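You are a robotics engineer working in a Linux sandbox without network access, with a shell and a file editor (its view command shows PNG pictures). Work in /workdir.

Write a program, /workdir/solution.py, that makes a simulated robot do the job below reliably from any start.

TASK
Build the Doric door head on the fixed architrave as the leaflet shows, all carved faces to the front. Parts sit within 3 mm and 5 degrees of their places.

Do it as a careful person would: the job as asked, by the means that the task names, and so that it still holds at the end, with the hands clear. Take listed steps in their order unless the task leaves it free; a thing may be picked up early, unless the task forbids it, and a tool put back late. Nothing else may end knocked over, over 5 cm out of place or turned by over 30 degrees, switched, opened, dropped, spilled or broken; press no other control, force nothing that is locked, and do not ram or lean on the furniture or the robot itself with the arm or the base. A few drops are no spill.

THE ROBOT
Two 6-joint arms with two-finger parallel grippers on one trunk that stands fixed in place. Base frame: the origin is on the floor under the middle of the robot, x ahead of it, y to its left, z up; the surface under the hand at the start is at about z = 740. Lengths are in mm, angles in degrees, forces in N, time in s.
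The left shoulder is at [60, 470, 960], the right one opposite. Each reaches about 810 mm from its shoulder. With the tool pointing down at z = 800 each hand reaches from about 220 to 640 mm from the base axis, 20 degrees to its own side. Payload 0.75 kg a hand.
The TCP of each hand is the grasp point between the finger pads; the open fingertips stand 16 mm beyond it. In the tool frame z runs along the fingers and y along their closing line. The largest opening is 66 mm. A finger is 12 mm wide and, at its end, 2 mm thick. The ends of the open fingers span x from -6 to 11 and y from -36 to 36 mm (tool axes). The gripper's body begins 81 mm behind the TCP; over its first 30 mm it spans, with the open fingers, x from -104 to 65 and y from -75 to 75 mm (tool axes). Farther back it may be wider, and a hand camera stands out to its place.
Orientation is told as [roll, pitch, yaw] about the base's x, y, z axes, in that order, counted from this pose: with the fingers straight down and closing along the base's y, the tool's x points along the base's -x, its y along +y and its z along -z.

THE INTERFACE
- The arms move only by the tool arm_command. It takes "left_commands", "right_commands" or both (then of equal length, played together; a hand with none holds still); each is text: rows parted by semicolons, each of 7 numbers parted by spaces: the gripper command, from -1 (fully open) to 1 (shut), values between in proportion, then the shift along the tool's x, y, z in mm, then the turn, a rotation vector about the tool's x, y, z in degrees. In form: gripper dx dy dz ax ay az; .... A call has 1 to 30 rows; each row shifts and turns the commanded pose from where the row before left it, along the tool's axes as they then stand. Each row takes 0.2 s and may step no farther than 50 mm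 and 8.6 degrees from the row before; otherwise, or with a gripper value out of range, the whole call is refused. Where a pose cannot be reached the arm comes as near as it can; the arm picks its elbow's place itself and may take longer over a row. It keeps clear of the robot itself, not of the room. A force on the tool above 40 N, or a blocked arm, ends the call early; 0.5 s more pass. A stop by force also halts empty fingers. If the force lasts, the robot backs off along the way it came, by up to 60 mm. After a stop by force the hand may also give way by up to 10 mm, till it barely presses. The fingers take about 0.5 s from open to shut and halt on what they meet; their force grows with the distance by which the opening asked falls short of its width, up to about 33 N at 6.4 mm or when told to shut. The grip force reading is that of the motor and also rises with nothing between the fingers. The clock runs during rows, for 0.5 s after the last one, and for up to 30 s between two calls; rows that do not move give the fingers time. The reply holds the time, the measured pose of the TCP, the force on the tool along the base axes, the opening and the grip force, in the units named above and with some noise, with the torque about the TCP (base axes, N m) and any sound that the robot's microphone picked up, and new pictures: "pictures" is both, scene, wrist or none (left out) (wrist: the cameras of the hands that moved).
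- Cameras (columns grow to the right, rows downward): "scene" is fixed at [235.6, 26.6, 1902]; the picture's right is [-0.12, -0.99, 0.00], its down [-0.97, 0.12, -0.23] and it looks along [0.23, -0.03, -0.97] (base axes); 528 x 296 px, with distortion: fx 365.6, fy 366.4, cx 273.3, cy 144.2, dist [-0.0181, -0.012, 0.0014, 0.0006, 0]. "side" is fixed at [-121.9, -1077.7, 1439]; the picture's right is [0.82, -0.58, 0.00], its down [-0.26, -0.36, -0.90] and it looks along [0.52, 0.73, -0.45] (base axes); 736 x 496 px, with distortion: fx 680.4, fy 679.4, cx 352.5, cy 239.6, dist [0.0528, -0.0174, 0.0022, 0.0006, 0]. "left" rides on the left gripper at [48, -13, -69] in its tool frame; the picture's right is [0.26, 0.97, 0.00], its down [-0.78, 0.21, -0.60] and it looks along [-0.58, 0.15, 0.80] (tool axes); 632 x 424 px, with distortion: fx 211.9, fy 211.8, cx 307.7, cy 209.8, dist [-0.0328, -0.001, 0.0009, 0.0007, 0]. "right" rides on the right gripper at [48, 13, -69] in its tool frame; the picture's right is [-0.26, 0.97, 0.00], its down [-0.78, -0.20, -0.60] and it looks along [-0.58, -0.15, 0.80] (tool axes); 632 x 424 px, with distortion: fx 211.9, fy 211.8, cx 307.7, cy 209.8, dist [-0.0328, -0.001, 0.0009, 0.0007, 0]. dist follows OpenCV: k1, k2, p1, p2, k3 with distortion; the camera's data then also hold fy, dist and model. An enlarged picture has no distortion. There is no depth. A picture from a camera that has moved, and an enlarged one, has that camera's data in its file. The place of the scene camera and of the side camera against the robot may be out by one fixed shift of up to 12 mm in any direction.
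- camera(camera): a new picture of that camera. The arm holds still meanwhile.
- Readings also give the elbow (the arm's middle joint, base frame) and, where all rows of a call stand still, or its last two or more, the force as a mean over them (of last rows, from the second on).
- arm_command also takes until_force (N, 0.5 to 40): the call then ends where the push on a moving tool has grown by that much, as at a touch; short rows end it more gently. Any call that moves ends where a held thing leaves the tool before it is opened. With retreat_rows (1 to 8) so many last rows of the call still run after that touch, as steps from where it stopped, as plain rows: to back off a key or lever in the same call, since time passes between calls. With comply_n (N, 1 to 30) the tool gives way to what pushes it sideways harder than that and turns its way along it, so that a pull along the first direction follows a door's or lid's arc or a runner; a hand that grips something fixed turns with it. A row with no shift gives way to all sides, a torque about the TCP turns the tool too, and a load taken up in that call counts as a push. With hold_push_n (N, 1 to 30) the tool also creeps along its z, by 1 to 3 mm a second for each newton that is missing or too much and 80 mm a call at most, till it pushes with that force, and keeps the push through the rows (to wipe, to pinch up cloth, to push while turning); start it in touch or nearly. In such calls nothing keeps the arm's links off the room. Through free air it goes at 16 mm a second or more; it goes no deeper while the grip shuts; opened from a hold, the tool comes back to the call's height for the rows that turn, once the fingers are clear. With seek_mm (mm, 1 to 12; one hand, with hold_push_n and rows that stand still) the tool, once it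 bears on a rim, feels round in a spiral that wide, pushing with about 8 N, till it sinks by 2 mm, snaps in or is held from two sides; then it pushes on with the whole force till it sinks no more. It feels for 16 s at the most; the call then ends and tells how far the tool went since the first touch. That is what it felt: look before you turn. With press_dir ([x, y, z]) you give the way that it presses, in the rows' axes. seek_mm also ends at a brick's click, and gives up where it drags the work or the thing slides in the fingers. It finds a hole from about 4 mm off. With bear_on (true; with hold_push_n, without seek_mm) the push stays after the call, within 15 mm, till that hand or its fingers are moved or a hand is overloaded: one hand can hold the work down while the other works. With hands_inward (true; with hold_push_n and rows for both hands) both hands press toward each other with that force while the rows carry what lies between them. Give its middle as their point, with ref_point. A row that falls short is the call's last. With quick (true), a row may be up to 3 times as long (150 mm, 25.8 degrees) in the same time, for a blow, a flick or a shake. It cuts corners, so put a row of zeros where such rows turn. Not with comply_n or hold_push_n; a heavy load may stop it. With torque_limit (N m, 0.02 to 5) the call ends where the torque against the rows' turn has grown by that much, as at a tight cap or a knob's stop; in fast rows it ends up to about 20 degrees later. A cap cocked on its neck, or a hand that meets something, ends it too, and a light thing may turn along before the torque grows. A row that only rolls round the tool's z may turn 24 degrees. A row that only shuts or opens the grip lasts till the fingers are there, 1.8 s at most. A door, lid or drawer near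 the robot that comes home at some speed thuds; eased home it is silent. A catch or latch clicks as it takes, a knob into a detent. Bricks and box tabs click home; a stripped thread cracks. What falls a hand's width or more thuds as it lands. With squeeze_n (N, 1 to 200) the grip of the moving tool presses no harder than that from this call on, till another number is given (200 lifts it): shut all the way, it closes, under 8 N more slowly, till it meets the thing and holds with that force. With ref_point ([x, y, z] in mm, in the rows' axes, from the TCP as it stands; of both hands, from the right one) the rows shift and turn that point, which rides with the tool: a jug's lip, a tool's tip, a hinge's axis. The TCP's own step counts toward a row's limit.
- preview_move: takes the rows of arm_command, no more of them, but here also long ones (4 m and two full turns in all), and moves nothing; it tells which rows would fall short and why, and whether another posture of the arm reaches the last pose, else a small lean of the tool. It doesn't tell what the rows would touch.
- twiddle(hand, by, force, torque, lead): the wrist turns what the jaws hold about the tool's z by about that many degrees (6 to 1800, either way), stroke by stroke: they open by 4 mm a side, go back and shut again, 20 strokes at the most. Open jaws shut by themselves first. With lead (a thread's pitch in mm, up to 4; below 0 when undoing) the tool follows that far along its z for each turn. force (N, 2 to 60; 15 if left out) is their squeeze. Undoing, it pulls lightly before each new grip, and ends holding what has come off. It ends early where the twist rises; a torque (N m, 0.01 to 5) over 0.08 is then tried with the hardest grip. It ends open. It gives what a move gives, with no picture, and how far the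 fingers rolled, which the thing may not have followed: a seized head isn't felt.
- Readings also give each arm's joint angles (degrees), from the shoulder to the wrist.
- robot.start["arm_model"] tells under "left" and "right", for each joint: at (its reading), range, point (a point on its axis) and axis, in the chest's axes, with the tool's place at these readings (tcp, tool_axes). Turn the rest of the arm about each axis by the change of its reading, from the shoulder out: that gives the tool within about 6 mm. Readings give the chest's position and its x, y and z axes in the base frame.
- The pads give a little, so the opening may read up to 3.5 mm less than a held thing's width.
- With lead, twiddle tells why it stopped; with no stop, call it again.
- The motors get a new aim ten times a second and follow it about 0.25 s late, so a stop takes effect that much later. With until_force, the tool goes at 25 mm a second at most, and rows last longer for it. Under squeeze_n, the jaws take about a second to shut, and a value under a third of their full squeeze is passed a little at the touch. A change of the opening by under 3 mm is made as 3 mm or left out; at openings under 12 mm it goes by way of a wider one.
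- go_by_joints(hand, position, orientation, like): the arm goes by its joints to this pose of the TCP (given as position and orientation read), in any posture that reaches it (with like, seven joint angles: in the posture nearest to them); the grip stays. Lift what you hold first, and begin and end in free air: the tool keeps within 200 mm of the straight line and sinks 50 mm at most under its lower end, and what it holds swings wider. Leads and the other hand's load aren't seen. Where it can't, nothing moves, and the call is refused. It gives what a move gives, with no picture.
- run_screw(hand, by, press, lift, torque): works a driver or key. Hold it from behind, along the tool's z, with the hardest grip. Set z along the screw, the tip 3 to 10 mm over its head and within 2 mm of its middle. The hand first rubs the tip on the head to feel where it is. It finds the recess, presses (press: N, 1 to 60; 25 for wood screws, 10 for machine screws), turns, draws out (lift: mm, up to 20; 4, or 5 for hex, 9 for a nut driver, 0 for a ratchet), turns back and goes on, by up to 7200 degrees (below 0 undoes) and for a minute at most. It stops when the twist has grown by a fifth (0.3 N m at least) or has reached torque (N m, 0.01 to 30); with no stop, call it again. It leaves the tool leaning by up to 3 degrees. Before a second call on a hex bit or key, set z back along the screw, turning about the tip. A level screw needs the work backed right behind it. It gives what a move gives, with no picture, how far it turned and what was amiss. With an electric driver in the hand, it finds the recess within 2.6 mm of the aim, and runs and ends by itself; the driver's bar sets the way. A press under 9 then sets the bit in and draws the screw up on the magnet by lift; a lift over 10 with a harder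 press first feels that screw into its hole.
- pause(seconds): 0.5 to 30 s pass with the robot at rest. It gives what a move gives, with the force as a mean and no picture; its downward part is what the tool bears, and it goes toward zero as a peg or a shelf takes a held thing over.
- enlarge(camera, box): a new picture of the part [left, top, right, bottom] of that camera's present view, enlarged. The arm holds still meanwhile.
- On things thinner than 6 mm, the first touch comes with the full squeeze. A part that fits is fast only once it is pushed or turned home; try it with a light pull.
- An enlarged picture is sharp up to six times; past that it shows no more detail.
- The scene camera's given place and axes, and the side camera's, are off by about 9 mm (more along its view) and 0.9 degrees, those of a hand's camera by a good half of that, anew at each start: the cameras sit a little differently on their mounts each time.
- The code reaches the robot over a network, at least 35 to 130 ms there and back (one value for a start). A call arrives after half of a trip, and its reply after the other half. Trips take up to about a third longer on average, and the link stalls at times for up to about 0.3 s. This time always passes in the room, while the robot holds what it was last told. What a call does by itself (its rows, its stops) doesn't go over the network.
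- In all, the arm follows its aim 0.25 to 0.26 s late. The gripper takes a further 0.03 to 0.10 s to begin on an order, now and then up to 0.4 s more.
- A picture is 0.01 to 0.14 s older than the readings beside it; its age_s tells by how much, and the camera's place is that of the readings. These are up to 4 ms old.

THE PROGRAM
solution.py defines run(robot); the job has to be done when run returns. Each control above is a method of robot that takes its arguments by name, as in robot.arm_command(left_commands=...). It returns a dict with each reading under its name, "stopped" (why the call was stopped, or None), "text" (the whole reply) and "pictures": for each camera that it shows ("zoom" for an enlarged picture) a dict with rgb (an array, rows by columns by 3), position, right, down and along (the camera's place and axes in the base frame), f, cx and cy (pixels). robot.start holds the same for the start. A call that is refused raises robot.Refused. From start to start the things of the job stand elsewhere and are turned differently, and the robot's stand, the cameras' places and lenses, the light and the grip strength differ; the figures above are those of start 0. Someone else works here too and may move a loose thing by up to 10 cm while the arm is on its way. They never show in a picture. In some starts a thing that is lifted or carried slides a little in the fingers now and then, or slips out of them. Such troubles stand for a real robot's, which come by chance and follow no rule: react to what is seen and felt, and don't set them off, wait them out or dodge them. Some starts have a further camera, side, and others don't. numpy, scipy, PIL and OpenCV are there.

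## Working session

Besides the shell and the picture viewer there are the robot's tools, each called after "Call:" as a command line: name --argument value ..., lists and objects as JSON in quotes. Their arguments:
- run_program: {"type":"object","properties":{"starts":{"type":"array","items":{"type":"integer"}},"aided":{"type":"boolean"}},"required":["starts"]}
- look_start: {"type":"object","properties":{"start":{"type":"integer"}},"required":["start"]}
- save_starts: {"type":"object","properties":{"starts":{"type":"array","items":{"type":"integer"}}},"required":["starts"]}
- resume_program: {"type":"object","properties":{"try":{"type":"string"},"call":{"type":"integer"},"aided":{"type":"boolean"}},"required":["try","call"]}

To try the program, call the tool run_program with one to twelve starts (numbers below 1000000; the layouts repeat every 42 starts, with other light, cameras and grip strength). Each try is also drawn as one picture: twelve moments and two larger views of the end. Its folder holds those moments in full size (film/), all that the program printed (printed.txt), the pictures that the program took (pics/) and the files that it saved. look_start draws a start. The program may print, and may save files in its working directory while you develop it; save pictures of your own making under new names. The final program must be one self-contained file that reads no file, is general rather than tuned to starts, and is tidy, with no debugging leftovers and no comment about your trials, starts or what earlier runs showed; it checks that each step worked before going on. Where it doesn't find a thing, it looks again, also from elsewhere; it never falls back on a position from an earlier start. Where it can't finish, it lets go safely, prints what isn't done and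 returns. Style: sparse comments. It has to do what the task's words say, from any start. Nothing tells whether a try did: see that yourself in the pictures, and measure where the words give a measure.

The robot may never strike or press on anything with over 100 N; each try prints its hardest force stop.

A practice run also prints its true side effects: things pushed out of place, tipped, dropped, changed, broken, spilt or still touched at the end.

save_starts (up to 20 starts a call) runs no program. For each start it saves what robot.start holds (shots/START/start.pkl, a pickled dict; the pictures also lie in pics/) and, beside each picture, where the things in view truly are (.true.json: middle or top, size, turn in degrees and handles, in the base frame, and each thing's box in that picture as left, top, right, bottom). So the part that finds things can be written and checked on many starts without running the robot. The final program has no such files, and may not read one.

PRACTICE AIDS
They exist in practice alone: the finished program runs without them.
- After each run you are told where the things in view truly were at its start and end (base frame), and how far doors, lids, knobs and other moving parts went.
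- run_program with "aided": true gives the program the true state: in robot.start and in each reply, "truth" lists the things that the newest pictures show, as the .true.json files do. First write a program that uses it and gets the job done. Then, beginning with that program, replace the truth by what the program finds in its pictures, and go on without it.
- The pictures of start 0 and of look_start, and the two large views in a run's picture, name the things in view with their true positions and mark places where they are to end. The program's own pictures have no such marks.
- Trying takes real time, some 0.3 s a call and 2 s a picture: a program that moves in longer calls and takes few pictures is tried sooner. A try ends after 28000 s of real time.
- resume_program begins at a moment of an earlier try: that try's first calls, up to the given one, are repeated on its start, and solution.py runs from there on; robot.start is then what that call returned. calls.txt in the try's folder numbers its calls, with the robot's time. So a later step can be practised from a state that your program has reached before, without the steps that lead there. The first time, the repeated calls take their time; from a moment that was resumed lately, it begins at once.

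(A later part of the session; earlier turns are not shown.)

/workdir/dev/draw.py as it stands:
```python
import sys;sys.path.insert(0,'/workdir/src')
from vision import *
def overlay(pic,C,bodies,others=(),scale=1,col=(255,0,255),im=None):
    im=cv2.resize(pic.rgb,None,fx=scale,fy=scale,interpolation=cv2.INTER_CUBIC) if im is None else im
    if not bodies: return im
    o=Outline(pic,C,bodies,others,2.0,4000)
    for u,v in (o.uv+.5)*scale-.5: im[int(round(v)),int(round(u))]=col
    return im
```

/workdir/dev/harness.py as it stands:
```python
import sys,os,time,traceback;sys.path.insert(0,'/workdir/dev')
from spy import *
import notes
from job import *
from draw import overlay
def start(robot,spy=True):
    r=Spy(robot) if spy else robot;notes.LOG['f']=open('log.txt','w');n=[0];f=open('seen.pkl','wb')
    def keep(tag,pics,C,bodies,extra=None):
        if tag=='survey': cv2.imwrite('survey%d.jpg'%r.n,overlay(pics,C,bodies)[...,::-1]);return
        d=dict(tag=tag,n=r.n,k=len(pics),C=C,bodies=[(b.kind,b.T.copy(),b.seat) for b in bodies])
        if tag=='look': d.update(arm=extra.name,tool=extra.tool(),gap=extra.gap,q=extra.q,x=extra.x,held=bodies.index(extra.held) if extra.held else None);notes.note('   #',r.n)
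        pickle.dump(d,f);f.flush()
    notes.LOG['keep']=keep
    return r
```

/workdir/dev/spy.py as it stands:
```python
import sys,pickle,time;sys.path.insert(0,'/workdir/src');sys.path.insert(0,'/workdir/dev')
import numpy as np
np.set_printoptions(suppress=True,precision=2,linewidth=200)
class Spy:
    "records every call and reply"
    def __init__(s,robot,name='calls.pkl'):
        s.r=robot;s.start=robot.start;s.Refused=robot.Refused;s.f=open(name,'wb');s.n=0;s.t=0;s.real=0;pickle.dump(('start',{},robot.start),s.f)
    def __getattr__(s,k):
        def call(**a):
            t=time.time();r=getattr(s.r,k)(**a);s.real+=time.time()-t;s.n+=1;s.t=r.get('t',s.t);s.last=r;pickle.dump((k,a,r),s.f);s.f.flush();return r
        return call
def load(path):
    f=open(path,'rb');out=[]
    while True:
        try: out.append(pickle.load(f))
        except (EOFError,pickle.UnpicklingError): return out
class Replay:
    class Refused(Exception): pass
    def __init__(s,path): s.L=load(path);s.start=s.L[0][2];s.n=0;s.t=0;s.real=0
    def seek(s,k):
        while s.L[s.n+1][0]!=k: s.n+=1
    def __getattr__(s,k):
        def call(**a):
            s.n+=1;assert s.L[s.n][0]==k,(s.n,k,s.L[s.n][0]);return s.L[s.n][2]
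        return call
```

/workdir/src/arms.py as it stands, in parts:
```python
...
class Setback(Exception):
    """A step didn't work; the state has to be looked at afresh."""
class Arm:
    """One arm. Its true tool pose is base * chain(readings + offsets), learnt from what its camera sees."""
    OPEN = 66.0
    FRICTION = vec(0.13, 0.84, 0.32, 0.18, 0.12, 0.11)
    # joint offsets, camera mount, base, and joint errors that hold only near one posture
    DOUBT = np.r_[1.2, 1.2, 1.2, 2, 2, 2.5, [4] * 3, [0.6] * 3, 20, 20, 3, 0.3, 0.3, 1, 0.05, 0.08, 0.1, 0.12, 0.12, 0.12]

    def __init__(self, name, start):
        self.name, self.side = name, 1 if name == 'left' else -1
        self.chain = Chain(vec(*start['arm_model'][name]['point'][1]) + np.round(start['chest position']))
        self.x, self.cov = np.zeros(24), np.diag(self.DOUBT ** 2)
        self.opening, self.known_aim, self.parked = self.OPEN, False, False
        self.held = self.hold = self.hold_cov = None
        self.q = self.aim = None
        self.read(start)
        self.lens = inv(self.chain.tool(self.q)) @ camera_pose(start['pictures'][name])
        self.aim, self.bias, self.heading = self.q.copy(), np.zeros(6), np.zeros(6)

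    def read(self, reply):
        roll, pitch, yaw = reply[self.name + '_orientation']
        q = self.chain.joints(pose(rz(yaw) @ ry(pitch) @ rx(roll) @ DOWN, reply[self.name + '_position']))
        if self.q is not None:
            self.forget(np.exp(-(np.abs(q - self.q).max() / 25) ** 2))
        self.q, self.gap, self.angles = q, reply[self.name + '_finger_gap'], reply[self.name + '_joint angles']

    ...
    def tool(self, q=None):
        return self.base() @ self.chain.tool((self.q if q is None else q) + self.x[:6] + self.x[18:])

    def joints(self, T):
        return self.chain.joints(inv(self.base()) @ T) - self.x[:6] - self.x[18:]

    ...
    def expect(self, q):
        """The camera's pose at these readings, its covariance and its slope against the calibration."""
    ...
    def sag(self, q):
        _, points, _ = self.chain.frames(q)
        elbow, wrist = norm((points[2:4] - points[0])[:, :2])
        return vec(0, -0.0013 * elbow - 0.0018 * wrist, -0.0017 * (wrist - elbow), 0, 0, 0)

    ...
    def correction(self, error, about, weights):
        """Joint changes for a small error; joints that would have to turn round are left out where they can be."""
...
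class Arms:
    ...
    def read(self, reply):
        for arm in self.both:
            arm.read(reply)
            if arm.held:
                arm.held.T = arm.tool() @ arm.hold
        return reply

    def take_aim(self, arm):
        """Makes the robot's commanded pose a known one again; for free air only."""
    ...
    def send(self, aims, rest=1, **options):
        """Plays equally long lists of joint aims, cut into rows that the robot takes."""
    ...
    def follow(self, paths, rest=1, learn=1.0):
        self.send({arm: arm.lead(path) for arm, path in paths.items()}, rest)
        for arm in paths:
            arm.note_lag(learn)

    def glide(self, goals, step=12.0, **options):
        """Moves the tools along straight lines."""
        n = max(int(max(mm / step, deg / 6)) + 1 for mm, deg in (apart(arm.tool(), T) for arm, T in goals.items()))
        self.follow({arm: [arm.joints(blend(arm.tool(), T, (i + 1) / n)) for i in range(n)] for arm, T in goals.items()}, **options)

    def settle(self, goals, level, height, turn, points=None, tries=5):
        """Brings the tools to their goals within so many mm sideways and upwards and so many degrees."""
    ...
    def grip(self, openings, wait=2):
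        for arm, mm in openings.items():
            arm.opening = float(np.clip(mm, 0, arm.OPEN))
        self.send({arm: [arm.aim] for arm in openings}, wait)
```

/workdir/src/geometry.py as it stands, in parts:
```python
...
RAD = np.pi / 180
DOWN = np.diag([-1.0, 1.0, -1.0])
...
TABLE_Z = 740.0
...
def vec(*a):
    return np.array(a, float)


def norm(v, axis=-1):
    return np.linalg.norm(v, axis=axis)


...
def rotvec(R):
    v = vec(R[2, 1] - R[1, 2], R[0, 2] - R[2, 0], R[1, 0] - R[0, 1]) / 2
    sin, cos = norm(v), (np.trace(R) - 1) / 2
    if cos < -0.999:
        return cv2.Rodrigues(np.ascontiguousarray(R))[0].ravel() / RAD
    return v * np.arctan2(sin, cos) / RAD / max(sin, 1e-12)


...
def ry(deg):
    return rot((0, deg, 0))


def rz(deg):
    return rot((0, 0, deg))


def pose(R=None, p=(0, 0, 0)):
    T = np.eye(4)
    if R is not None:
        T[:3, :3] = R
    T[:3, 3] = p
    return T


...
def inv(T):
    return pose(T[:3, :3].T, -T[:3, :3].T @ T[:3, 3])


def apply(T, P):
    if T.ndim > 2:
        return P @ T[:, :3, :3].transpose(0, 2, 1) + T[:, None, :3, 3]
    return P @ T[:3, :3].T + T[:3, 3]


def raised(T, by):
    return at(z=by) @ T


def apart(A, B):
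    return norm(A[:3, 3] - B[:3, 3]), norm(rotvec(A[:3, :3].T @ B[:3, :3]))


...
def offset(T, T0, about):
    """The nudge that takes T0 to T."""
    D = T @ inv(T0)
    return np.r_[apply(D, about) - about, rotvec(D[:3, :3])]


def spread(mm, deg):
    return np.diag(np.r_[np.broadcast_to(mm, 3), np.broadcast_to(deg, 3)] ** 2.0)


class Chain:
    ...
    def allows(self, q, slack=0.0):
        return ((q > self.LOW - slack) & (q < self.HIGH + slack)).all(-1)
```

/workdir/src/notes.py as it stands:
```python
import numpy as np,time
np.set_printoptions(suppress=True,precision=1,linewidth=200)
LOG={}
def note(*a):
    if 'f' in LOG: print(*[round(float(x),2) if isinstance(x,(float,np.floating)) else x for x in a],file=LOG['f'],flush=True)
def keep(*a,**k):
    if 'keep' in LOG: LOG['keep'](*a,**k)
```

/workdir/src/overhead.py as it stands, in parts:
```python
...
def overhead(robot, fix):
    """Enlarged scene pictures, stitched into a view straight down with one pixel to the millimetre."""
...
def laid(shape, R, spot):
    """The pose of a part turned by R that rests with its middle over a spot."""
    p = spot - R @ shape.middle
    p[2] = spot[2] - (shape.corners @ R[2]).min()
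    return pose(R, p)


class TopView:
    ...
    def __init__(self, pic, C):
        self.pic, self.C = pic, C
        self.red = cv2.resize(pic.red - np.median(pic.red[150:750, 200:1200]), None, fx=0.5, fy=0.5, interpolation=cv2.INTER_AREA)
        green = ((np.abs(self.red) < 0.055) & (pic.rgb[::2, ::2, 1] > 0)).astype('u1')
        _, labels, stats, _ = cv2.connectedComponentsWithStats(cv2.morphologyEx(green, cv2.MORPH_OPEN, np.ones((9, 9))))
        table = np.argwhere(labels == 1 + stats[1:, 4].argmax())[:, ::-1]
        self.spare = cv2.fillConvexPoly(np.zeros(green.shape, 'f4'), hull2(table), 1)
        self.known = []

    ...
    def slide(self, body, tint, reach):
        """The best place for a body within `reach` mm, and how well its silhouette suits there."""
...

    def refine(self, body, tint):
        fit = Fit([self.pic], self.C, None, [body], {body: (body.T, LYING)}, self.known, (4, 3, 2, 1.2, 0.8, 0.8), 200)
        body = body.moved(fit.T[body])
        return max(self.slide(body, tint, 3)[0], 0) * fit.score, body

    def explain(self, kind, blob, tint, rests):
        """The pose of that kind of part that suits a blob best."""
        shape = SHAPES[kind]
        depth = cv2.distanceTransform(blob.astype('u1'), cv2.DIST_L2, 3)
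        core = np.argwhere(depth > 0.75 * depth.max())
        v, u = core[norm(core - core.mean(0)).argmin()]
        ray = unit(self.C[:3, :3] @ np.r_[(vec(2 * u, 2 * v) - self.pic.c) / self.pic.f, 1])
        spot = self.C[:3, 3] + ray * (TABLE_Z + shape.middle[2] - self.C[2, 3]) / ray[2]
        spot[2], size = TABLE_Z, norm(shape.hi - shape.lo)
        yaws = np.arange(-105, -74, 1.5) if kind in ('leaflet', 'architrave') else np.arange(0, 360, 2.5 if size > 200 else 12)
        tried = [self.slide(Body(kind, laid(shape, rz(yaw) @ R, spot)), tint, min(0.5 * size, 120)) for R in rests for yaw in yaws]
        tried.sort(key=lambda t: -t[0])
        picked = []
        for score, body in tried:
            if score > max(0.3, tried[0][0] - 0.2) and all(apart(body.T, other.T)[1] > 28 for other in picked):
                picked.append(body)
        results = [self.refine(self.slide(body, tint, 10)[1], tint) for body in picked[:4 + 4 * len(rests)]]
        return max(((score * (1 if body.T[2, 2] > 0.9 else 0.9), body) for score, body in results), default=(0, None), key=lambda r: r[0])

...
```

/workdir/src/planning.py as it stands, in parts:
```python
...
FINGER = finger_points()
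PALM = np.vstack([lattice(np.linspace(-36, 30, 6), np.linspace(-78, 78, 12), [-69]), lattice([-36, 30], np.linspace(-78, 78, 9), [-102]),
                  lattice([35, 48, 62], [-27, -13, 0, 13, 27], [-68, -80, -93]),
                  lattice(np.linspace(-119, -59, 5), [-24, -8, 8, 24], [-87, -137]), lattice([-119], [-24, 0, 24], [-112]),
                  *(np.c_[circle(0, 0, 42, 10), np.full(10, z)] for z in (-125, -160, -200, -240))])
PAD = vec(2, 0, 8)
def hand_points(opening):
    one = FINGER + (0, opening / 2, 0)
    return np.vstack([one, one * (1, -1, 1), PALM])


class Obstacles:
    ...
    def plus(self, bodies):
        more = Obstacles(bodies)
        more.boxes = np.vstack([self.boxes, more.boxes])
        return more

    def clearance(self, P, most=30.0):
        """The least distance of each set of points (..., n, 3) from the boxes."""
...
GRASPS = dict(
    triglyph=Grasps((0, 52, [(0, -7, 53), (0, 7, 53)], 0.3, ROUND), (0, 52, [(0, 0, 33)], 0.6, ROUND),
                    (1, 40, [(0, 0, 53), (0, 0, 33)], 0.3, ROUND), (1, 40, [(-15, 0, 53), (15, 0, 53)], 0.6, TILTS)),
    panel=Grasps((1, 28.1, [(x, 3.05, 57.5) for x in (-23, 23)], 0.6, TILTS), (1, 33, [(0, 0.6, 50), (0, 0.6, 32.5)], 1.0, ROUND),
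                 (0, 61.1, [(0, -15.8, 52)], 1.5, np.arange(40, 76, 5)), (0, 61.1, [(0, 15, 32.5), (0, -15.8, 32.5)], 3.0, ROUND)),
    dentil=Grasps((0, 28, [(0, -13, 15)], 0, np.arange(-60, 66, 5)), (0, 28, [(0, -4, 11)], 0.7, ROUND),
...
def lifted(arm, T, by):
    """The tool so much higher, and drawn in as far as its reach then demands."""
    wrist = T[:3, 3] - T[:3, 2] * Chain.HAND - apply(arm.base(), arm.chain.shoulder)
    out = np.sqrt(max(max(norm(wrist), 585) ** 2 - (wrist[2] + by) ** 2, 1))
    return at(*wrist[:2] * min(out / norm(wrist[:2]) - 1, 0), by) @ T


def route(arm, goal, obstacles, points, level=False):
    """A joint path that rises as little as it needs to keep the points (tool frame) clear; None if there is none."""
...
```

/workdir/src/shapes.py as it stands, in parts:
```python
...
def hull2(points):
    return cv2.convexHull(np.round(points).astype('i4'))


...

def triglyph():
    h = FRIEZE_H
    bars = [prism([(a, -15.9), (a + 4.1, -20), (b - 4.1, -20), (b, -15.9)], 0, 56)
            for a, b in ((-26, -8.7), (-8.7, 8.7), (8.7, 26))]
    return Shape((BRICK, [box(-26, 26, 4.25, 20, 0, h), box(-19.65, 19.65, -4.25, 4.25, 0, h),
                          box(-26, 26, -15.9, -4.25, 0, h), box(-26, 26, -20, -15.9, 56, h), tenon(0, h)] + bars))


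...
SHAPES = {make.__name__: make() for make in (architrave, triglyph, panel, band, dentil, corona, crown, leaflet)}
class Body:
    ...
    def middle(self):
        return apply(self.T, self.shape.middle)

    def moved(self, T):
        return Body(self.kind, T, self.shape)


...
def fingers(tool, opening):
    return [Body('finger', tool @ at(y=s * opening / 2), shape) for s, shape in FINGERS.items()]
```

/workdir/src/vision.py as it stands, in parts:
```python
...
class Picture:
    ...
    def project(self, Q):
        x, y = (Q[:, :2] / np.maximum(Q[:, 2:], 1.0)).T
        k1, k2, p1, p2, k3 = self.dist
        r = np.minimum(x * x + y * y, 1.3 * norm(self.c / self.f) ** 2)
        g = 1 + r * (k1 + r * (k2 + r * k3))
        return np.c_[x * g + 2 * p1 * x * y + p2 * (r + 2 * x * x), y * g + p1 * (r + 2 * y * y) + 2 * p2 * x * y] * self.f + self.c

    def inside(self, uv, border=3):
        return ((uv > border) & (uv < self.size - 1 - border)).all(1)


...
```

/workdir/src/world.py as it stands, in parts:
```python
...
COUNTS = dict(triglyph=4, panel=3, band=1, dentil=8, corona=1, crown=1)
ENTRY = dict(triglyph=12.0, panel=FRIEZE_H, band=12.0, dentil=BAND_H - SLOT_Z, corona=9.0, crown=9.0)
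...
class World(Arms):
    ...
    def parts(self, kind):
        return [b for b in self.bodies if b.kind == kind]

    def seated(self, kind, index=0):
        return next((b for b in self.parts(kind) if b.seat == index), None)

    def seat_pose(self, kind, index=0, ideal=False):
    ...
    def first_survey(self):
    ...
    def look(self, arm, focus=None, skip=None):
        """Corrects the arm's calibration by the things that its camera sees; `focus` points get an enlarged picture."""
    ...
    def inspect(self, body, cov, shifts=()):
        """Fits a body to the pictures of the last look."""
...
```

```bash
cd /workdir; grep found runs/013_start10/log.txt | awk '{print $2,$3}' | tr '\n' ' ' | cut -c1-600; sed -i 's/\[4\] \* 3, \[0.6\] \* 3, 20, 20, 3/[5] * 3, [0.5] * 3, 16, 16, 2/' src/arms.py
cat > src/handling.py <<'EOF'
from world import *


# ---------------------------------------------------------------- moving, picking and placing

class Hands(World):
    def travel(self, arm, goal, level=False, team=()):
        for other in self.both:
            if other is not arm and other not in team and not other.parked:
                self.park(other)
        self.take_aim(arm)
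        points = hand_points(max(arm.gap, arm.opening))
        if arm.held:
            shape = arm.held.shape
            points = np.vstack([points, apply(arm.hold, shape.P[::len(shape.P) // 250])])
        path = route(arm, goal, self.obstacles([arm]), points, level)
        if path is None:
            raise Setback('there is no way for the %s hand' % arm.name)
        arm.parked = False
        self.follow({arm: path}, 2)

    def park(self, arm):
        self.take_aim(arm)
        home = vec(-88 * arm.side, -12, 125, 0, 67, 0)
        path = route(arm, arm.tool(home), self.obstacles(self.both), hand_points(arm.gap))
        self.follow({arm: path or [arm.joints(lifted(arm, arm.tool(), 120)), home]})
        arm.parked = True

    def rise(self, arms, by):
        n = int(by / 10) + 1
        self.follow({arm: [arm.joints(lifted(arm, arm.tool(), by * (i + 1) / n)) for i in range(n)] for arm in arms}, 2)

    def calibrate(self, arm):
        """Looks at the architrave from the postures that are still the least certain."""
        marks = apply(self.frame.T, self.frame.shape.P[::100])
        lens = Picture(self.robot.start['pictures'][arm.name])
        views = []
        for (x, y), (lean, tilt), roll in product(((440, 230), (520, 150), (400, 80), (470, 330)),
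                                                  ((0, 5), (0, 40), (-45, 35), (45, 35)), range(0, 360, 40)):
            heading = np.arctan2(y * arm.side - arm.chain.shoulder[1], x - arm.chain.shoulder[0]) / RAD
            T = pose(rz(heading + lean) @ ry(-tilt) @ rz(roll - lean) @ DOWN, (x, y * arm.side, 915))
            q, Q = arm.joints(T), apply(inv(T @ arm.lens), marks)
            in_view = (lens.inside(lens.project(Q), 40) & (Q[:, 2] > 50)).mean()
            if arm.chain.allows(q, -12) and apply(T, PALM)[:, 2].min() > 880 and in_view > 0.45:
                views.append(q)
        good = 0
        for _ in range(12):
            doubts = [np.linalg.slogdet(arm.expect(q)[1])[1] for q in views]
            q = views.pop(int(np.argmax(doubts) if good else np.argmin([norm(v[3:] - (0, 70, 0)) for v in views])))
            self.travel(arm, arm.tool(q))
            good += self.look(arm)
            if good == 6:
                return note('calib', arm.x[:18])  #R return
        raise Setback('the %s hand cannot find its bearings' % arm.name)

    def overlap(self, body, tool):
        """How far the fingers reach below the top of a body."""
        near = apply(body.T, body.shape.P[::7])
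        near = near[norm(near - tool[:3, 3]) < 70]
        return near[:, 2].max(initial=TABLE_Z) - apply(tool, FINGER)[:, 2].min()

    def pick(self, body, grasps, chosen):
        arms = list(chosen)
        note('PICK', body.kind, body.middle, [(a.name[0], grasps.width[g], apply(grasps.T[g], PAD), (body.T @ grasps.T[g])[:3, 2]) for a, g in chosen.items()])  #D
        for arm, g in chosen.items():
            goal = body.T @ grasps.T[g]
            arm.opening = grasps.opening[g]
            self.travel(arm, lifted(arm, goal, max(self.overlap(body, goal) + 20, 40)), team=arms)
            self.look(arm, skip=body)
            before, upright = body.T, body.T[2, 2] > 0.99 and body.T[2, 3] < TABLE_Z + 3
            if not self.inspect(body, spread((4, 4, 0.5), (0.4, 0.4, 4)) if upright else spread(4, 6)):
                raise Setback('the %s is not where it was' % body.kind)
            if apart(before, body.T)[1] > 12:
                return False
        goals = {arm: body.T @ grasps.T[g] for arm, g in chosen.items()}
        play = min(grasps.opening[g] - grasps.width[g] for g in chosen.values()) / 2
        if play < 4.5:
            above = {arm: raised(T, self.overlap(body, T) + 5) for arm, T in goals.items()}
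            self.glide(above)
            self.settle(above, 0.3 * play, 3, 0.8)
        self.glide(goals, 8)
        self.settle(goals, min(0.25 * play, 1.2), 1.5, 0.8, tries=3)
        tools = {arm: arm.tool() for arm in arms}
        self.grip({arm: 0 for arm in arms})
        note('  gaps', [a.gap for a in arms])  #D
        if any(not -5 < arm.gap - grasps.width[g] < 4 for arm, g in chosen.items()):
            self.grip({arm: grasps.opening[g] for arm, g in chosen.items()})
            raise Setback('the %s was missed' % body.kind)
        for arm, g in chosen.items():
            miss = inv(tools[arm]) @ goals[arm]
            arm.held, arm.release = body, grasps.opening[g]
            arm.hold = pose(ry(rotvec(miss[:3, :3])[1]), miss[:3, 3] * (1, 0, 1)) @ inv(grasps.T[g])
        body.seat = None
        self.rise(arms, 30)
        return True

    def check_hold(self, arm, focus=None):
        """Looks, and measures anew how the part sits in the fingers."""
        self.look(arm, focus)
        body, R = arm.held, np.kron(np.eye(2), arm.tool()[:3, :3])
        cov = R @ spread((2.5, 0.7, 2.5), (1.5, 5, 1.5)) @ R.T
        shifts = [R @ vec(x, 0, z, 0, turn, 0) for x, z, turn in product((-5, 0, 5), (-3, 3), (-9, 0, 9))]
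        if not (self.inspect(body, cov) or self.inspect(body, 4 * cov, shifts)):
            raise Setback('the %s is not seen in the hand' % body.kind)
        arm.hold = inv(arm.tool()) @ body.T

    def let_go(self, arms):
        body = arms[0].held
        for arm in arms:
            arm.held, arm.bias, arm.heading = None, np.zeros(6), np.zeros(6)
            arm.aim_before = arm.aim
        self.send({arm: [arm.q + arm.sag(arm.q)] for arm in arms}, 0)
        self.grip({arm: arm.release for arm in arms})
        self.rise(arms, max(self.overlap(body, arm.tool()) for arm in arms) + 12)

    def put_down(self, arm, T):
        body = arm.held
        note('PUT', body.kind, T[:3, 3], rotvec(T[:3, :3]))  #D
        self.travel(arm, lifted(arm, T @ inv(arm.hold), 25), level=True)
        self.check_hold(arm)
        self.glide({arm: raised(T, 6) @ inv(arm.hold)})
        self.glide({arm: raised(T, -3) @ inv(arm.hold)}, 3)
        T = laid(body.shape, T[:3, :3], np.r_[body.middle[:2], TABLE_Z])
        self.let_go([arm])
        body.T = T
        self.look(arm, skip=body)
        if not self.inspect(body, spread((4, 4, 0.5), (0.4, 0.4, 4))):
            raise Setback('the %s did not stay where it was put' % body.kind)

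    def insert(self, arms, index, stop):
        """Lowers the held part from over its seat until it is `stop` mm short of it."""
        body = arms[0].held
        entry = ENTRY[body.kind]
        # each hand steers the point of the underside that is nearest to it
        spots = {arm: vec(np.clip(apply(inv(arm.hold), PAD)[0], -150, 150) * (len(arms) > 1), 0, 0) for arm in arms}

        def goals(height):
            return {arm: raised(self.seat_pose(body.kind, index), height) @ inv(arm.hold) for arm in arms}

        def points():
            return {arm: apply(arm.hold, spots[arm]) for arm in arms}

        def errors():
            return {arm: offset(T, arm.tool(), apply(arm.tool(), points()[arm])) for arm, T in goals(0).items()}

        def measure():
            for arm in arms:
                P = body.shape.P[(body.shape.P[:, 2] < 23) & (np.abs(body.shape.P[:, 0] - spots[arm][0]) < 80)]
                self.check_hold(arm, np.vstack([apply(T, P) for T in (body.T, raised(self.seat_pose(body.kind, index), entry - 12))]))

        def feel():
            for push in (None, 1, 1, 1.5, 1.5, 1.5, 0):
                paths = {}
                for arm, e in errors().items():
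                    note('   feel', arm.name[0], e + (0, 0, entry, 0, 0, 0))  #D
                    if -e[2] > entry - 2.5:
                        e[:3] = *(e[:2] * (1 if push is None else 1.5)), e[2] + entry - 4 if push is None else -push
                        about = apply(arm.tool(), points()[arm])
                        paths[arm] = list(np.linspace(arm.q, arm.q + arm.correction(e, about, 1 / vec(0.2, 0.2, 0.6, 0.5, 0.5, 0.5)), 3)[1:])
                if not paths or push == 0:
                    return not paths
                self.follow(paths)

        note('INSERT', body.kind, index, stop)  #D
        measure()
        for attempt in range(4):
            self.glide(goals(entry + 5), 6)
            self.settle(goals(entry + 5), 1.0, 2.5, 0.6, points(), 2)
            measure()
            self.settle(goals(entry + 4), 0.5, 2, 0.5, points(), 4)
            if feel():
                break
            for arm in arms:
                arm.bias = np.zeros(6)
        else:
            raise Setback('the %s does not go in' % body.kind)
        for extra in (3, 5, 8):
            self.glide(goals(stop - extra * (stop == 0)), 5, learn=0)
            note('   down', list(errors().values()))  #D
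            if all(-e[2] < stop + (3 if stop else 1.2) for e in errors().values()):
                break
        self.let_go(arms)
        body.seat, body.T = index, self.seat_pose(body.kind, index)
        for arm in arms:
            self.look(arm, skip=body)
            self.inspect(body, spread(2, 2))
EOF
cat > src/job.py <<'EOF'
from handling import *
from scipy.optimize import linear_sum_assignment


# ---------------------------------------------------------------- the job

class Job(Hands):
    REGRASP = 7.0

    def costs_at(self, body, T, obstacles, lift=40, among=(True, True)):
        room = obstacles.plus([body.moved(T)])
        return np.array([GRASPS[body.kind].costs(arm, T, room, lift, some) for arm, some in zip(self.both, among)])

    def seat_costs(self, body, index):
        """Per arm and grasp: the cost of seating a part, and how far short of the seat it must be let go."""
        stops = vec(0, 12, 22, 32, 42) if body.kind == 'panel' else vec(0)
        seat, obstacles = self.seat_pose(body.kind, index), self.obstacles(self.both, body)
        costs = np.array([self.costs_at(body, raised(seat, stop), obstacles, ENTRY[body.kind] + 12 - stop) + stop / 25 for stop in stops])
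        return costs.min(0), stops[costs.argmin(0)]

    def stands(self, body, rests, obstacles):
        """Poses in which a part could be put down on a free spot of the table."""
        for R, x, y, yaw in product(rests, (275, 350, 430), (-260, -130, 0, 130, 260), range(0, 360, 30)):
            T = laid(body.shape, rz(yaw) @ R, vec(x, y, TABLE_Z))
            if obstacles.clearance(apply(T, body.shape.P[::40])) > 22:
                yield T

    def detour(self, body, start, finish):
        """The cheapest first grasp and stand from which the part can be seated after one or two regrasps."""
        obstacles = self.obstacles(self.both, body)
        poses, costs = [], []
        for rests in (RESTS[:1], RESTS[1:]):
            more = list(self.stands(body, rests, obstacles))
            poses, costs = poses + more, costs + [self.costs_at(body, T, obstacles) for T in more]
            table, onward = np.array(costs), finish
            for _ in range(2):
                by_stand = table + (table + onward).min((1, 2), keepdims=True) + self.REGRASP
                onward = by_stand.min(0)
                if np.isfinite((start + onward).min()):
                    side, g = np.unravel_index((start + onward).argmin(), start.shape)
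                    return (start + onward).min(), side, g, poses[by_stand[:, side, g].argmin()]
        return np.inf, None, None, None

    def advance(self, kind):
        """Seats one more part of a kind, or brings it nearer to that."""
        loose = [b for b in self.parts(kind) if b.seat is None]
        seats = [i for i in range(COUNTS[kind]) if not self.seated(kind, i)]
        starts = [self.costs_at(b, b.T, self.obstacles(self.both, b)) for b in loose]
        ends = [self.seat_costs(loose[0], i) for i in seats]
        direct = np.array([[(start + end).min() for end, _ in ends] for start in starts])
        ease_of = np.array([start.min() for start in starts])
        staged = np.minimum(ease_of, 50)[:, None] + [min(end.min(), 50) for end, _ in ends] + self.REGRASP + 5
        pairs = zip(*linear_sum_assignment(np.minimum(direct, staged)))
        i, j = min(pairs, key=lambda p: min(direct[p], staged[p]) - ends[p[1]][0].min())
        body, (end, stops), stand = loose[i], ends[j], None
        side, g = np.unravel_index((starts[i] + end).argmin(), end.shape)
        if direct[i, j] > staged[i, j] - 3:
            cost, *choice = self.detour(body, starts[i], end)
            if cost < direct[i, j]:
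                side, g, stand = choice
            elif np.isinf(direct[i, j]):
                raise Setback('no grasp is found for a %s' % kind)
        note('PLAN', kind, seats[j], direct[i, j], staged[i, j], starts[i][side, g], end[side, g], stand is not None)  #D
        arm = self.both[side]
        if not self.pick(body, GRASPS[kind], {arm: g}):
            return
        self.check_hold(arm)
        if stand is not None:
            return self.put_down(arm, stand)
        self.travel(arm, lifted(arm, raised(self.seat_pose(kind, seats[j]), ENTRY[kind] + 12) @ inv(arm.hold), 6), level=True)
        self.insert([arm], seats[j], stops[side, g])
EOF
cat >> dev/harness.py <<'EOF'
def save(J,r,base=0):
    J.robot=None;s=J.__dict__.pop('sight',None);J.__dict__.pop('view_fit',None);pickle.dump(J,open('state%d.pkl'%(r.n+base),'wb'));J.robot=r;J.sight=s;note('SAVED',r.n+base,'t',r.t,'real',r.real,'cpu',time.process_time())
def restore(path,r):
    J=pickle.load(open(path,'rb'));J.robot=r
    for b in J.bodies: b.shape=SHAPES[b.kind]
    return J
EOF
cat >> src/shapes.py <<'EOF'
Body.__getstate__ = lambda b: {k: v for k, v in b.__dict__.items() if k != 'shape'}  #D
EOF
cat > solution.py <<'EOF'
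import sys;sys.path.insert(0,'/workdir/dev')
from harness import *
def run(robot):
    r=start(robot);J=Job(r)
    for a in J.both: J.park(a)
    J.first_survey()
    for a in J.both[::-1]: J.calibrate(a)
    try:
        for kind in ('triglyph','panel'):
            while any(b.seat is None for b in J.parts(kind)):
                save(J,r);J.advance(kind)
        save(J,r)
    except Exception: note(traceback.format_exc())
EOF
cat > /tmp/a.py <<'EOF'
import sys,time;sys.path.insert(0,'/workdir/dev')
from harness import *
os.chdir('/tmp')
r=Replay('/workdir/runs/013_start10/calls.pkl');start(r,False);J=Job(r);r.seek('camera');J.first_survey()
pickle.dump(J.bodies,open('/tmp/b10.pkl','wb'))
def pick(body,grasps,ch):
    for a,g in ch.items(): a.held=body;a.hold=inv(grasps.T[g]);note('PICK',a.name,body.middle,grasps.width[g],apply(grasps.T[g],PAD),(body.T@grasps.T[g])[:3,2])
    return True
def put(a,T): a.held.T=T;a.held=None;note('PUT',T[:3,3],rotvec(T[:3,:3]))
def ins(arms,i,stop): b=arms[0].held;b.seat=i;b.T=J.seat_pose(b.kind,i);arms[0].held=None;note('stop',stop)
J.pick=pick;J.put_down=put;J.insert=ins;J.travel=lambda *a,**k:0;J.check_hold=lambda a:0
for kind in ('triglyph','panel','dentil'):
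    if kind=='dentil': b=J.parts('band')[0];b.seat=0;b.T=J.seat_pose('band')
    while any(b.seat is None for b in J.parts(kind)):
        t=time.time();J.advance(kind);note('time',time.time()-t)
EOF
python /tmp/a.py; grep -v "found\|refit\|facing" /tmp/log.txt | paste - - - - | cut -c1-220
```

```text
leaflet 0.38 architrave 0.52 corona 0.63 band 0.47 crown 0.52 triglyph 0.38 triglyph 0.34 triglyph 0.33 triglyph 0.32 panel 0.59 panel 0.57 panel 0.54 dentil 0.4 dentil 0.37 dentil 0.37 dentil 0.34 dentil 0.33 dentil 0.3 dentil 0.3 dentil 0.3 architrave 0.64 corona 0.76 band 0.72 crown 0.46 triglyph 0.45 triglyph 0.44 triglyph 0.43 triglyph 0.41 panel 0.67 panel 0.64 panel 0.62 dentil 0.42 dentil 0.41 dentil 0.4 dentil 0.39 dentil 0.36 dentil 0.35 dentil 0.35 dentil 0.35 
scene [ 0.1 -0.2 22.2 -0.   0.3 -0. ] 0.61	scene [ 0.1 -0.1 22.5  0.   0.3 -0. ] 0.61	PLAN triglyph 3 2.31 14.29 1.16 1.16 False	PICK right [ 519.8 -413.8  778.8] 52 [ 0. -7. 53.] [ 0.2 -0.1 -1. ]
stop 0.0	time 0.11	PLAN triglyph 2 2.97 14.62 1.48 1.49 False	PICK right [ 430.2 -298.5  778.8] 52 [ 0. -7. 53.] [ 0.6 -0.2 -0.8]
stop 0.0	time 0.08	PLAN triglyph 1 inf 14.71 1.13 inf True	PICK right [ 549.4 -306.7  778.8] 40 [ 0.  0. 33.] [-0. -0. -1.]
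PUT [275.   0. 740.] [  0.   0. 120.]	time 2.4	PLAN triglyph 0 2.45 14.36 1.22 1.22 False	PICK left [275.    0.  778.9] 52 [ 0.  7. 53.] [-0.3 -0.2 -0.9]
stop 0.0	time 0.05	PLAN triglyph 1 inf 14.71 1.13 inf True	PICK right [ 421.7 -421.4  778.8] 40 [ 0.  0. 33.] [ 0. -0. -1.]
PUT [350.   0. 740.] [  0.  -0. 180.]	time 2.4	PLAN triglyph 1 3.06 14.71 1.48 1.58 False	PICK left [350.    0.  778.9] 52 [ 0. -7. 53.] [-0.  -0.6 -0.8]
stop 0.0	time 0.03	PLAN panel 2 5.42 16.71 2.12 3.31 False	PICK right [ 604.6 -450.7  772.5] 33.0 [ 0.   0.6 50. ] [-0.1  0.5 -0.9]
stop 12.0	time 0.17	PLAN panel 1 14.94 22.63 5.0 9.93 False	PICK right [ 716.7 -356.4  772.5] 61.1 [  0.  -15.8  52. ] [ 0.6  0.  -0.8]
stop 32.0	time 0.12	PLAN panel 0 inf 18.87 3.63 inf True	PICK right [ 632.3 -320.4  772.5] 33.0 [ 0.   0.6 32.5] [-0.   0.3 -0.9]
PUT [ 349.4 -130.   740. ] [  0.   0. -90.]	time 2.14	PLAN panel 0 5.6 17.08 2.18 3.42 False	PICK left [ 350.  -130.   772.5] 33.0 [ 0.   0.6 50. ] [-0.  -0.6 -0.8]
stop 12.0	time 0.07	PLAN dentil 0 2.24 14.18 1.09 1.15 False	PICK left [445.1  56.1 751.1] 28.0 [  0. -13.  15.] [ 0.3 -0.1 -0.9]
stop 0.0	time 0.17	PLAN dentil 7 2.24 14.16 1.09 1.15 False	PICK right [ 429.7 -160.   751.1] 28.0 [  0. -13.  15.] [ 0.3  0.  -0.9]
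stop 0.0	time 0.15	PLAN dentil 1 2.29 14.22 1.12 1.17 False	PICK left [442.1 194.1 751.1] 28.0 [  0. -13.  15.] [ 0.3 -0.1 -0.9]
stop 0.0	time 0.12	PLAN dentil 2 2.78 14.55 1.2 1.58 False	PICK left [381.5 -63.4 751.1] 28.0 [  0. -13.  15.] [ 0.5 -0.2 -0.9]
stop 0.0	time 0.11	PLAN dentil 4 3.11 14.85 1.35 1.76 False	PICK right [ 505.3 -112.6  751.1] 28.0 [  0. -13.  15.] [ 0.6 -0.2 -0.8]
stop 0.0	time 0.08	PLAN dentil 3 3.61 15.22 1.58 2.02 False	PICK left [504.6  88.2 751.1] 28.0 [  0. -13.  15.] [ 0.7  0.4 -0.6]
stop 0.0	time 0.06	PLAN dentil 6 3.15 14.24 1.43 1.72 False	PICK right [ 493.2 -187.8  751.1] 28.0 [  0. -13.  15.] [ 0.6 -0.2 -0.8]
stop 0.0	time 0.04	PLAN dentil 5 3.31 14.64 1.44 1.87 False	PICK right [508.3  -4.4 751.1] 28.0 [  0. -13.  15.] [ 0.7  0.2 -0.7]
stop 0.0	time 0.02		
```

```bash
cd /workdir; python - <<'EOF'
s=open('src/overhead.py').read()
s=s.replace('''        table = np.argwhere(labels == 1 + stats[1:, 4].argmax())[:, ::-1]
        self.spare = cv2.fillConvexPoly(np.zeros(green.shape, 'f4'), hull2(table), 1)
''','''        table = cv2.minAreaRect(hull2(np.argwhere(labels == 1 + stats[1:, 4].argmax())[:, ::-1]))
        self.spare = cv2.fillConvexPoly(np.zeros(green.shape, 'f4'), hull2(cv2.boxPoints(table)), 1)
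''')
s=s.replace('''    def refine(self, body, tint):
''','''    def refine(self, body, tint):
        if body.kind == 'leaflet':
            return self.slide(body, tint, 6)
''')
s=s.replace("if score > max(0.3, tried[0][0] - 0.2)","if score > max(0.2, tried[0][0] - 0.2)")
open('src/overhead.py','w').write(s)
EOF
cat > /tmp/a.py <<'EOF'
import sys,time;sys.path.insert(0,'/workdir/dev')
from harness import *
os.chdir('/tmp')
for p in '010_start0 010_start8 010_start9 010_start12 013_start1 013_start5 013_start10'.split():
    r=Replay(f'/workdir/runs/{p}/calls.pkl');start(r,False);J=Job(r);r.seek('camera');J.first_survey()
    print(p,len(J.bodies),J.frame.T[:2,3],[b.T[:2,3] for b in J.parts('leaflet')],[(b.kind[0],round(b.facing),round(rotvec(b.T[:3,:3])[2])) for b in J.bodies if b.kind in TWO_FACED])
EOF
python /tmp/a.py
```

```text
010_start0 20 [567.2 -19.7] [array([ 848. , -365.9])] [('c', 17, -1), ('c', 90, 7), ('t', 36, -100), ('t', 9, -71), ('t', 34, -114), ('t', 21, -90)]
010_start8 20 [562.3 -24.3] [array([ 847.1, -349.6])] [('c', 17, 3), ('c', 141, 5), ('t', 5, -98), ('t', 32, -72), ('t', 28, -114), ('t', 18, -93)]
010_start9 20 [592.5 -41.9] [array([ 845.3, -396.9])] [('c', 18, 0), ('c', 28, 179), ('t', 36, -118), ('t', 20, -107), ('t', 13, -98), ('t', 9, -99)]
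010_start12 20 [575.1 -15.8] [array([ 864.7, -375. ])] [('c', 12, -2), ('c', 97, 5), ('t', 48, -73), ('t', 21, -109), ('t', 53, -82), ('t', 24, -56)]
013_start1 20 [563.9 -27.5] [array([ 837.8, -324.7])] [('c', 14, 0), ('c', 111, 12), ('t', 28, -90), ('t', 39, -100), ('t', 17, -105), ('t', 24, -108)]
013_start5 20 [571.  -24.8] [array([ 875.4, -406.4])] [('c', 16, 0), ('c', 7, -10), ('t', 27, -86), ('t', 27, -86), ('t', 27, -86), ('t', 27, -86)]
013_start10 20 [570.9 -12.8] [array([ 832.9, -252.9])] [('c', 13, -4), ('c', 11, -172), ('t', 10, -81), ('t', 14, -79), ('t', 9, -111), ('t', 14, -107)]
```

Call:
run_program --starts '[10,5]'

```text
start 10: the program ran to its end; ended at 223 s after 115 calls; force stops 0; side effects: none; picture: runs/014_start10/film.png
truly, at the start (base frame, mm): grooved triglyph middle [431.0, -307.0, 779.0], turned -110.0 degrees; grooved triglyph middle [423.0, -429.0, 779.0], turned -79.0 degrees; grooved triglyph middle [550.0, -314.0, 779.0], turned -81.0 degrees; grooved triglyph middle [521.0, -421.0, 779.0], turned -106.0 degrees; rosette panel middle [633.0, -327.0, 773.0], turned -83.0 degrees; rosette panel middle [606.0, -457.0, 773.0], turned -81.0 degrees; rosette panel middle [717.0, -363.0, 773.0], turned -89.0 degrees; slotted dentil band middle [699.0, 240.0, 762.0], turned -5.0 degrees; dovetailed dentil middle [440.0, 187.0, 751.0], turned -98.0 degrees; dovetailed dentil middle [503.0, 81.0, 751.0], turned -62.0 degrees; dovetailed dentil middle [508.0, -12.0, 751.0], turned -69.0 degrees; dovetailed dentil middle [444.0, 49.0, 751.0], turned -106.0 degrees; dovetailed dentil middle [505.0, -120.0, 751.0], turned -109.0 degrees; dovetailed dentil middle [381.0, -72.0, 751.0], turned -106.0 degrees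; dovetailed dentil middle [430.0, -168.0, 751.0], turned -82.0 degrees; dovetailed dentil middle [493.0, -196.0, 751.0], turned -105.0 degrees
truly, at the end (base frame, mm): grooved triglyph middle [570.0, -77.0, 837.0], turned -90.0 degrees; grooved triglyph middle [423.0, -429.0, 779.0], turned -79.0 degrees; grooved triglyph middle [276.0, -9.0, 779.0], turned 121.0 degrees; grooved triglyph middle [570.0, -191.0, 837.0], turned -90.0 degrees; rosette panel middle [633.0, -327.0, 773.0], turned -83.0 degrees; rosette panel middle [606.0, -457.0, 773.0], turned -81.0 degrees; rosette panel middle [717.0, -363.0, 773.0], turned -89.0 degrees; slotted dentil band middle [699.0, 240.0, 762.0], turned -5.0 degrees; dovetailed dentil middle [440.0, 187.0, 751.0], turned -98.0 degrees; dovetailed dentil middle [503.0, 81.0, 751.0], turned -62.0 degrees; dovetailed dentil middle [508.0, -12.0, 751.0], turned -69.0 degrees; dovetailed dentil middle [444.0, 49.0, 751.0], turned -106.0 degrees; dovetailed dentil middle [505.0, -120.0, 751.0], turned -109.0 degrees; dovetailed dentil middle [381.0, -72.0, 751.0], turned -106.0 degrees; dovetailed dentil middle [430.0, -168.0, 751.0], turned -82.0 degrees; dovetailed dentil middle [493.0, -196.0, 751.0], turned -105.0 degrees

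start 5: the program ran to its end; ended at 143 s after 58 calls; force stops 0; side effects: head triglyph2 is still touched; picture: runs/014_start5/film.png
truly, at the start (base frame, mm): grooved triglyph middle [395.0, -310.0, 779.0], turned -62.0 degrees; grooved triglyph middle [388.0, -447.0, 779.0], turned -122.0 degrees; grooved triglyph middle [565.0, -285.0, 779.0], turned -86.0 degrees; grooved triglyph middle [497.0, -465.0, 779.0], turned -87.0 degrees; rosette panel middle [697.0, -255.0, 773.0], turned -73.0 degrees; rosette panel middle [611.0, -461.0, 773.0], turned -105.0 degrees; rosette panel middle [630.0, -317.0, 773.0], turned -97.0 degrees; slotted dentil band middle [630.0, 257.0, 762.0], turned 3.0 degrees; dovetailed dentil middle [364.0, 154.0, 751.0], turned -101.0 degrees; dovetailed dentil middle [427.0, 140.0, 751.0], turned -80.0 degrees; dovetailed dentil middle [385.0, -36.0, 751.0], turned -74.0 degrees; dovetailed dentil middle [512.0, 108.0, 751.0], turned -109.0 degrees; dovetailed dentil middle [466.0, 12.0, 751.0], turned -117.0 degrees; dovetailed dentil middle [449.0, -77.0, 751.0], turned -71.0 degrees; dovetailed dentil middle [507.0, -241.0, 751.0], turned -96.0 degrees; dovetailed dentil middle [380.0, -101.0, 751.0], turned -104.0 degrees
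truly, at the end (base frame, mm): grooved triglyph middle [395.0, -310.0, 779.0], turned -62.0 degrees; grooved triglyph middle [388.0, -447.0, 779.0], turned -122.0 degrees; grooved triglyph middle [566.0, -284.0, 809.0], turned -86.0 degrees; grooved triglyph middle [497.0, -465.0, 779.0], turned -87.0 degrees; rosette panel middle [697.0, -255.0, 773.0], turned -73.0 degrees; rosette panel middle [611.0, -461.0, 773.0], turned -105.0 degrees; rosette panel middle [630.0, -317.0, 773.0], turned -97.0 degrees; slotted dentil band middle [630.0, 257.0, 762.0], turned 3.0 degrees; dovetailed dentil middle [364.0, 154.0, 751.0], turned -101.0 degrees; dovetailed dentil middle [427.0, 140.0, 751.0], turned -80.0 degrees; dovetailed dentil middle [385.0, -36.0, 751.0], turned -74.0 degrees; dovetailed dentil middle [512.0, 108.0, 751.0], turned -109.0 degrees; dovetailed dentil middle [466.0, 12.0, 751.0], turned -117.0 degrees; dovetailed dentil middle [449.0, -77.0, 751.0], turned -71.0 degrees; dovetailed dentil middle [507.0, -241.0, 751.0], turned -96.0 degrees; dovetailed dentil middle [380.0, -101.0, 751.0], turned -104.0 degrees
```

```bash
cd /workdir; sed -n '/SAVED/,$p' runs/014_start10/log.txt | grep -v "   #" | cut -c1-170 | head -150; tail -8 runs/014_start5/log.txt
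```

```text
SAVED 50 t 124.2 real 70.18 cpu 26.8
PLAN triglyph 3 2.31 14.29 1.16 1.16 False
PICK triglyph [ 519.4 -413.9  778.8] [('r', np.int64(52), array([ 0., -7., 53.]), array([ 0.2, -0.1, -1. ]))]
  look r blur 1.2 score 0.47 594 [-0.   0.2  0.1  0.  -0.   0.1] []
   facing triglyph 72.3 42.82 42.91
  refit triglyph 0.45 294 [-0.1  0.1  0.1 -0.1  0.1  0.3]
   settle r [ 1.7  0.8 -0.9 -0.2 -0.2  0. ]
   settle r [ 0.1 -0.4  1.1 -0.2  0.3  0.2]
  gaps [51.6]
  look r blur 0.71 score 0.45 503 [ 0.1  0.  -0.1  0.   0.   0. ] []
  refit triglyph 0.48 370 [ 0.3  0.8  0.5 -0.1 -0.1  0. ]
INSERT triglyph 3 0.0
  look r blur 1.15 score 0.45 1321 [-0.1  0.2 -0.5  0.  -0.1 -0.1] []
  refit triglyph 0.45 369 [ 0.2  0.1 -0.5 -0.1  0.   0. ]
  refit triglyph 0.44 856 [-0.   0.2  0.2  0.  -0.3 -0.1]
   settle r [ 0.  -1.1 -3.1 -0.1  0.2  0.1]
   settle r [ 0.8  0.3  1.3  0.1 -0.2 -0.1]
  look r blur 0.47 score 0.45 1244 [-0.4  0.1 -0.2 -0.  -0.  -0. ] []
  refit triglyph 0.46 370 [-0.3 -0.1 -0.3  0.   0.3  0.1]
  refit triglyph 0.45 856 [ 0.   0.2  0.2 -0.1 -0.3 -0.2]
   settle r [ 0.7  0.6  0.5  0.2 -0.2  0. ]
   settle r [ 0.7  0.6  2.8  0.3 -0.4 -0. ]
   settle r [ 0.8  0.   2.1  0.2 -0.4 -0. ]
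   settle r [-2.1 -0.8 -2.4 -0.1  0.3  0.2]
   settle r [-0.   0.4 -1.9 -0.   0.2  0.2]
   feel r [-0.   0.4 -5.9 -0.   0.2  0.2]
   feel r [ 0.4 -0.2  3.4 -0.3  0.5 -0.4]
   down [array([-0.2, -0.9, -0.6, -0.1,  0.2,  0.1])]
  look r blur 0.56 score 0.44 687 [ 0.1  0.   0.2 -0.  -0.1  0.1] []
  refit triglyph 0.51 304 [-0.1  0.1  0.3 -0.2 -0.1  0. ]
SAVED 75 t 158.2 real 97.64 cpu 28.37
PLAN triglyph 2 2.83 14.62 1.33 1.49 False
PICK triglyph [ 429.8 -298.6  778.8] [('r', np.int64(52), array([ 0., -7., 53.]), array([ 0.5, -0.2, -0.9]))]
  look r blur 0.98 score 0.43 917 [-0.1 -0.3 -0.3 -0.1  0.  -0. ] []
   facing triglyph 86.37 43.56 50.55
  refit triglyph 0.42 385 [ 0.2  0.2  0.  -0.  -0.   0.5]
   settle r [-0.2 -1.1 -0.1 -0.1  0.   0.1]
  gaps [51.6]
  look r blur 0.8 score 0.44 633 [ 0.1 -0.  -0.1  0.   0.  -0. ] []
  refit triglyph 0.44 469 [-0.   0.8  0.5 -0.6 -0.1 -0.2]
INSERT triglyph 2 0.0
  look r blur 1.18 score 0.5 1482 [ 0.1 -0.2 -0.5  0.  -0.1  0.1] []
  refit triglyph 0.43 469 [ 0.2 -0.1 -0.5  0.1 -0.1 -0. ]
  refit triglyph 0.46 1018 [-0.1  0.1  0.1  0.  -0.1 -0.1]
   settle r [-0.5  0.3 -2.9 -0.2  0.1  0.1]
   settle r [-0.5 -0.4 -1.  -0.3  0.1 -0.1]
  look r blur 0.42 score 0.49 1268 [ 0.1 -0.2 -0.2  0.  -0.  -0. ] []
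  refit triglyph 0.42 470 [ 0.1 -0.3 -0.2 -0.   0.2  0.2]
  refit triglyph 0.44 1017 [-0.1  0.1  0.1  0.1 -0.2 -0.2]
   settle r [-0.7 -0.2 -2.  -0.3  0.1 -0.1]
   settle r [ 1.6  0.6  4.1  0.1 -0.5 -0.2]
   settle r [-0.6  0.2 -0.1  0.2 -0.2 -0.1]
   settle r [-1.1 -0.2 -2.   0.2 -0.1 -0. ]
   settle r [-0.5 -1.9 -1.7 -0.2 -0.2  0.1]
   feel r [-0.5 -1.9 -5.7 -0.2 -0.2  0.1]
   feel r [ 0.3 -0.   4.2  0.5 -0.5  0.1]
   down [array([ 0.2, -0.1, -0.2, -0.2,  0.1, -0.1])]
  look r blur 0.53 score 0.48 886 [-0.1  0.1  0.1 -0.  -0.   0. ] []
  refit triglyph 0.47 402 [ 0.2 -0.1  0.2 -0.  -0.2  0.2]
SAVED 98 t 186.7 real 123.58 cpu 29.95
PLAN triglyph 0 inf 14.36 1.13 inf True
PICK triglyph [ 549.  -306.8  778.8] [('r', np.int64(40), array([ 0.,  0., 33.]), array([-0., -0., -1.]))]
  look r blur 1.16 score 0.39 336 [ 0.2  0.5  0.4  0.1 -0.1  0. ] []
   facing triglyph 45.84 39.52 16.32
  refit triglyph 0.43 200 [ 0.1  0.4 -0.1 -0.   0.  -0.2]
   settle r [-0.   1.5  1.9  0.3  0.  -0.3]
   settle r [-1.  -0.4  0.5 -0.2 -0.3 -0.1]
  gaps [39.6]
  look r blur 0.8 score 0.5 328 [ 0.1 -0.1 -0.   0.   0.   0. ] []
   facing triglyph 78.61 68.14 26.8
  refit triglyph 0.47 293 [ 0.8 -0.5 -0.1 -0.1 -0.1 -0.3]
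PUT triglyph [275.   0. 740.] [  0.   0. 120.]
  look r blur 1.13 score 0.51 300 [ 0.5 -0.1  0.2 -0.1 -0.1 -0. ] []
   facing triglyph 92.0 73.32 45.48
  refit triglyph 0.51 294 [ 0.5 -0.4  0.4 -0.   0.1  0.2]
  look r blur 0.81 score 0.53 436 [ 0.   0.1  0.1 -0.  -0.  -0. ] []
  refit triglyph 0.52 243 [ 1.5  0.8 -0.1  0.  -0.1 -0. ]
SAVED 114 t 219.5 real 147.84 cpu 32.83
PLAN triglyph 0 2.45 14.36 1.23 1.22 False
PICK triglyph [277.1   0.2 778.7] [('l', np.int64(52), array([ 0., -7., 53.]), array([-0.3, -0.2, -0.9]))]
Traceback (most recent call last):
  File "solution.py", line 11, in run
    save(J,r);J.advance(kind)
              ~~~~~~~~~^^^^^^
  File "/workdir/src/job.py", line 65, in advance
    if not self.pick(body, GRASPS[kind], {arm: g}):
           ~~~~~~~~~^^^^^^^^^^^^^^^^^^^^^^^^^^^^^^
  File "/workdir/src/handling.py", line 68, in pick
    self.travel(arm, lifted(arm, goal, max(self.overlap(body, goal) + 20, 40)), team=arms)
    ~~~~~~~~~~~^^^^^^^^^^^^^^^^^^^^^^^^^^^^^^^^^^^^^^^^^^^^^^^^^^^^^^^^^^^^^^^^^^^^^^^^^^^
  File "/workdir/src/handling.py", line 18, in travel
    raise Setback('there is no way for the %s hand' % arm.name)
arms.Setback: there is no way for the left hand

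              ~~~~~~~~~^^^^^^
  File "/workdir/src/job.py", line 70, in advance
    self.travel(arm, lifted(arm, raised(self.seat_pose(kind, seats[j]), ENTRY[kind] + 12) @ inv(arm.hold), 6), level=True)
    ~~~~~~~~~~~^^^^^^^^^^^^^^^^^^^^^^^^^^^^^^^^^^^^^^^^^^^^^^^^^^^^^^^^^^^^^^^^^^^^^^^^^^^^^^^^^^^^^^^^^^^^^^^^^^^^^^^^^^^
  File "/workdir/src/handling.py", line 18, in travel
    raise Setback('there is no way for the %s hand' % arm.name)
arms.Setback: there is no way for the right hand
```

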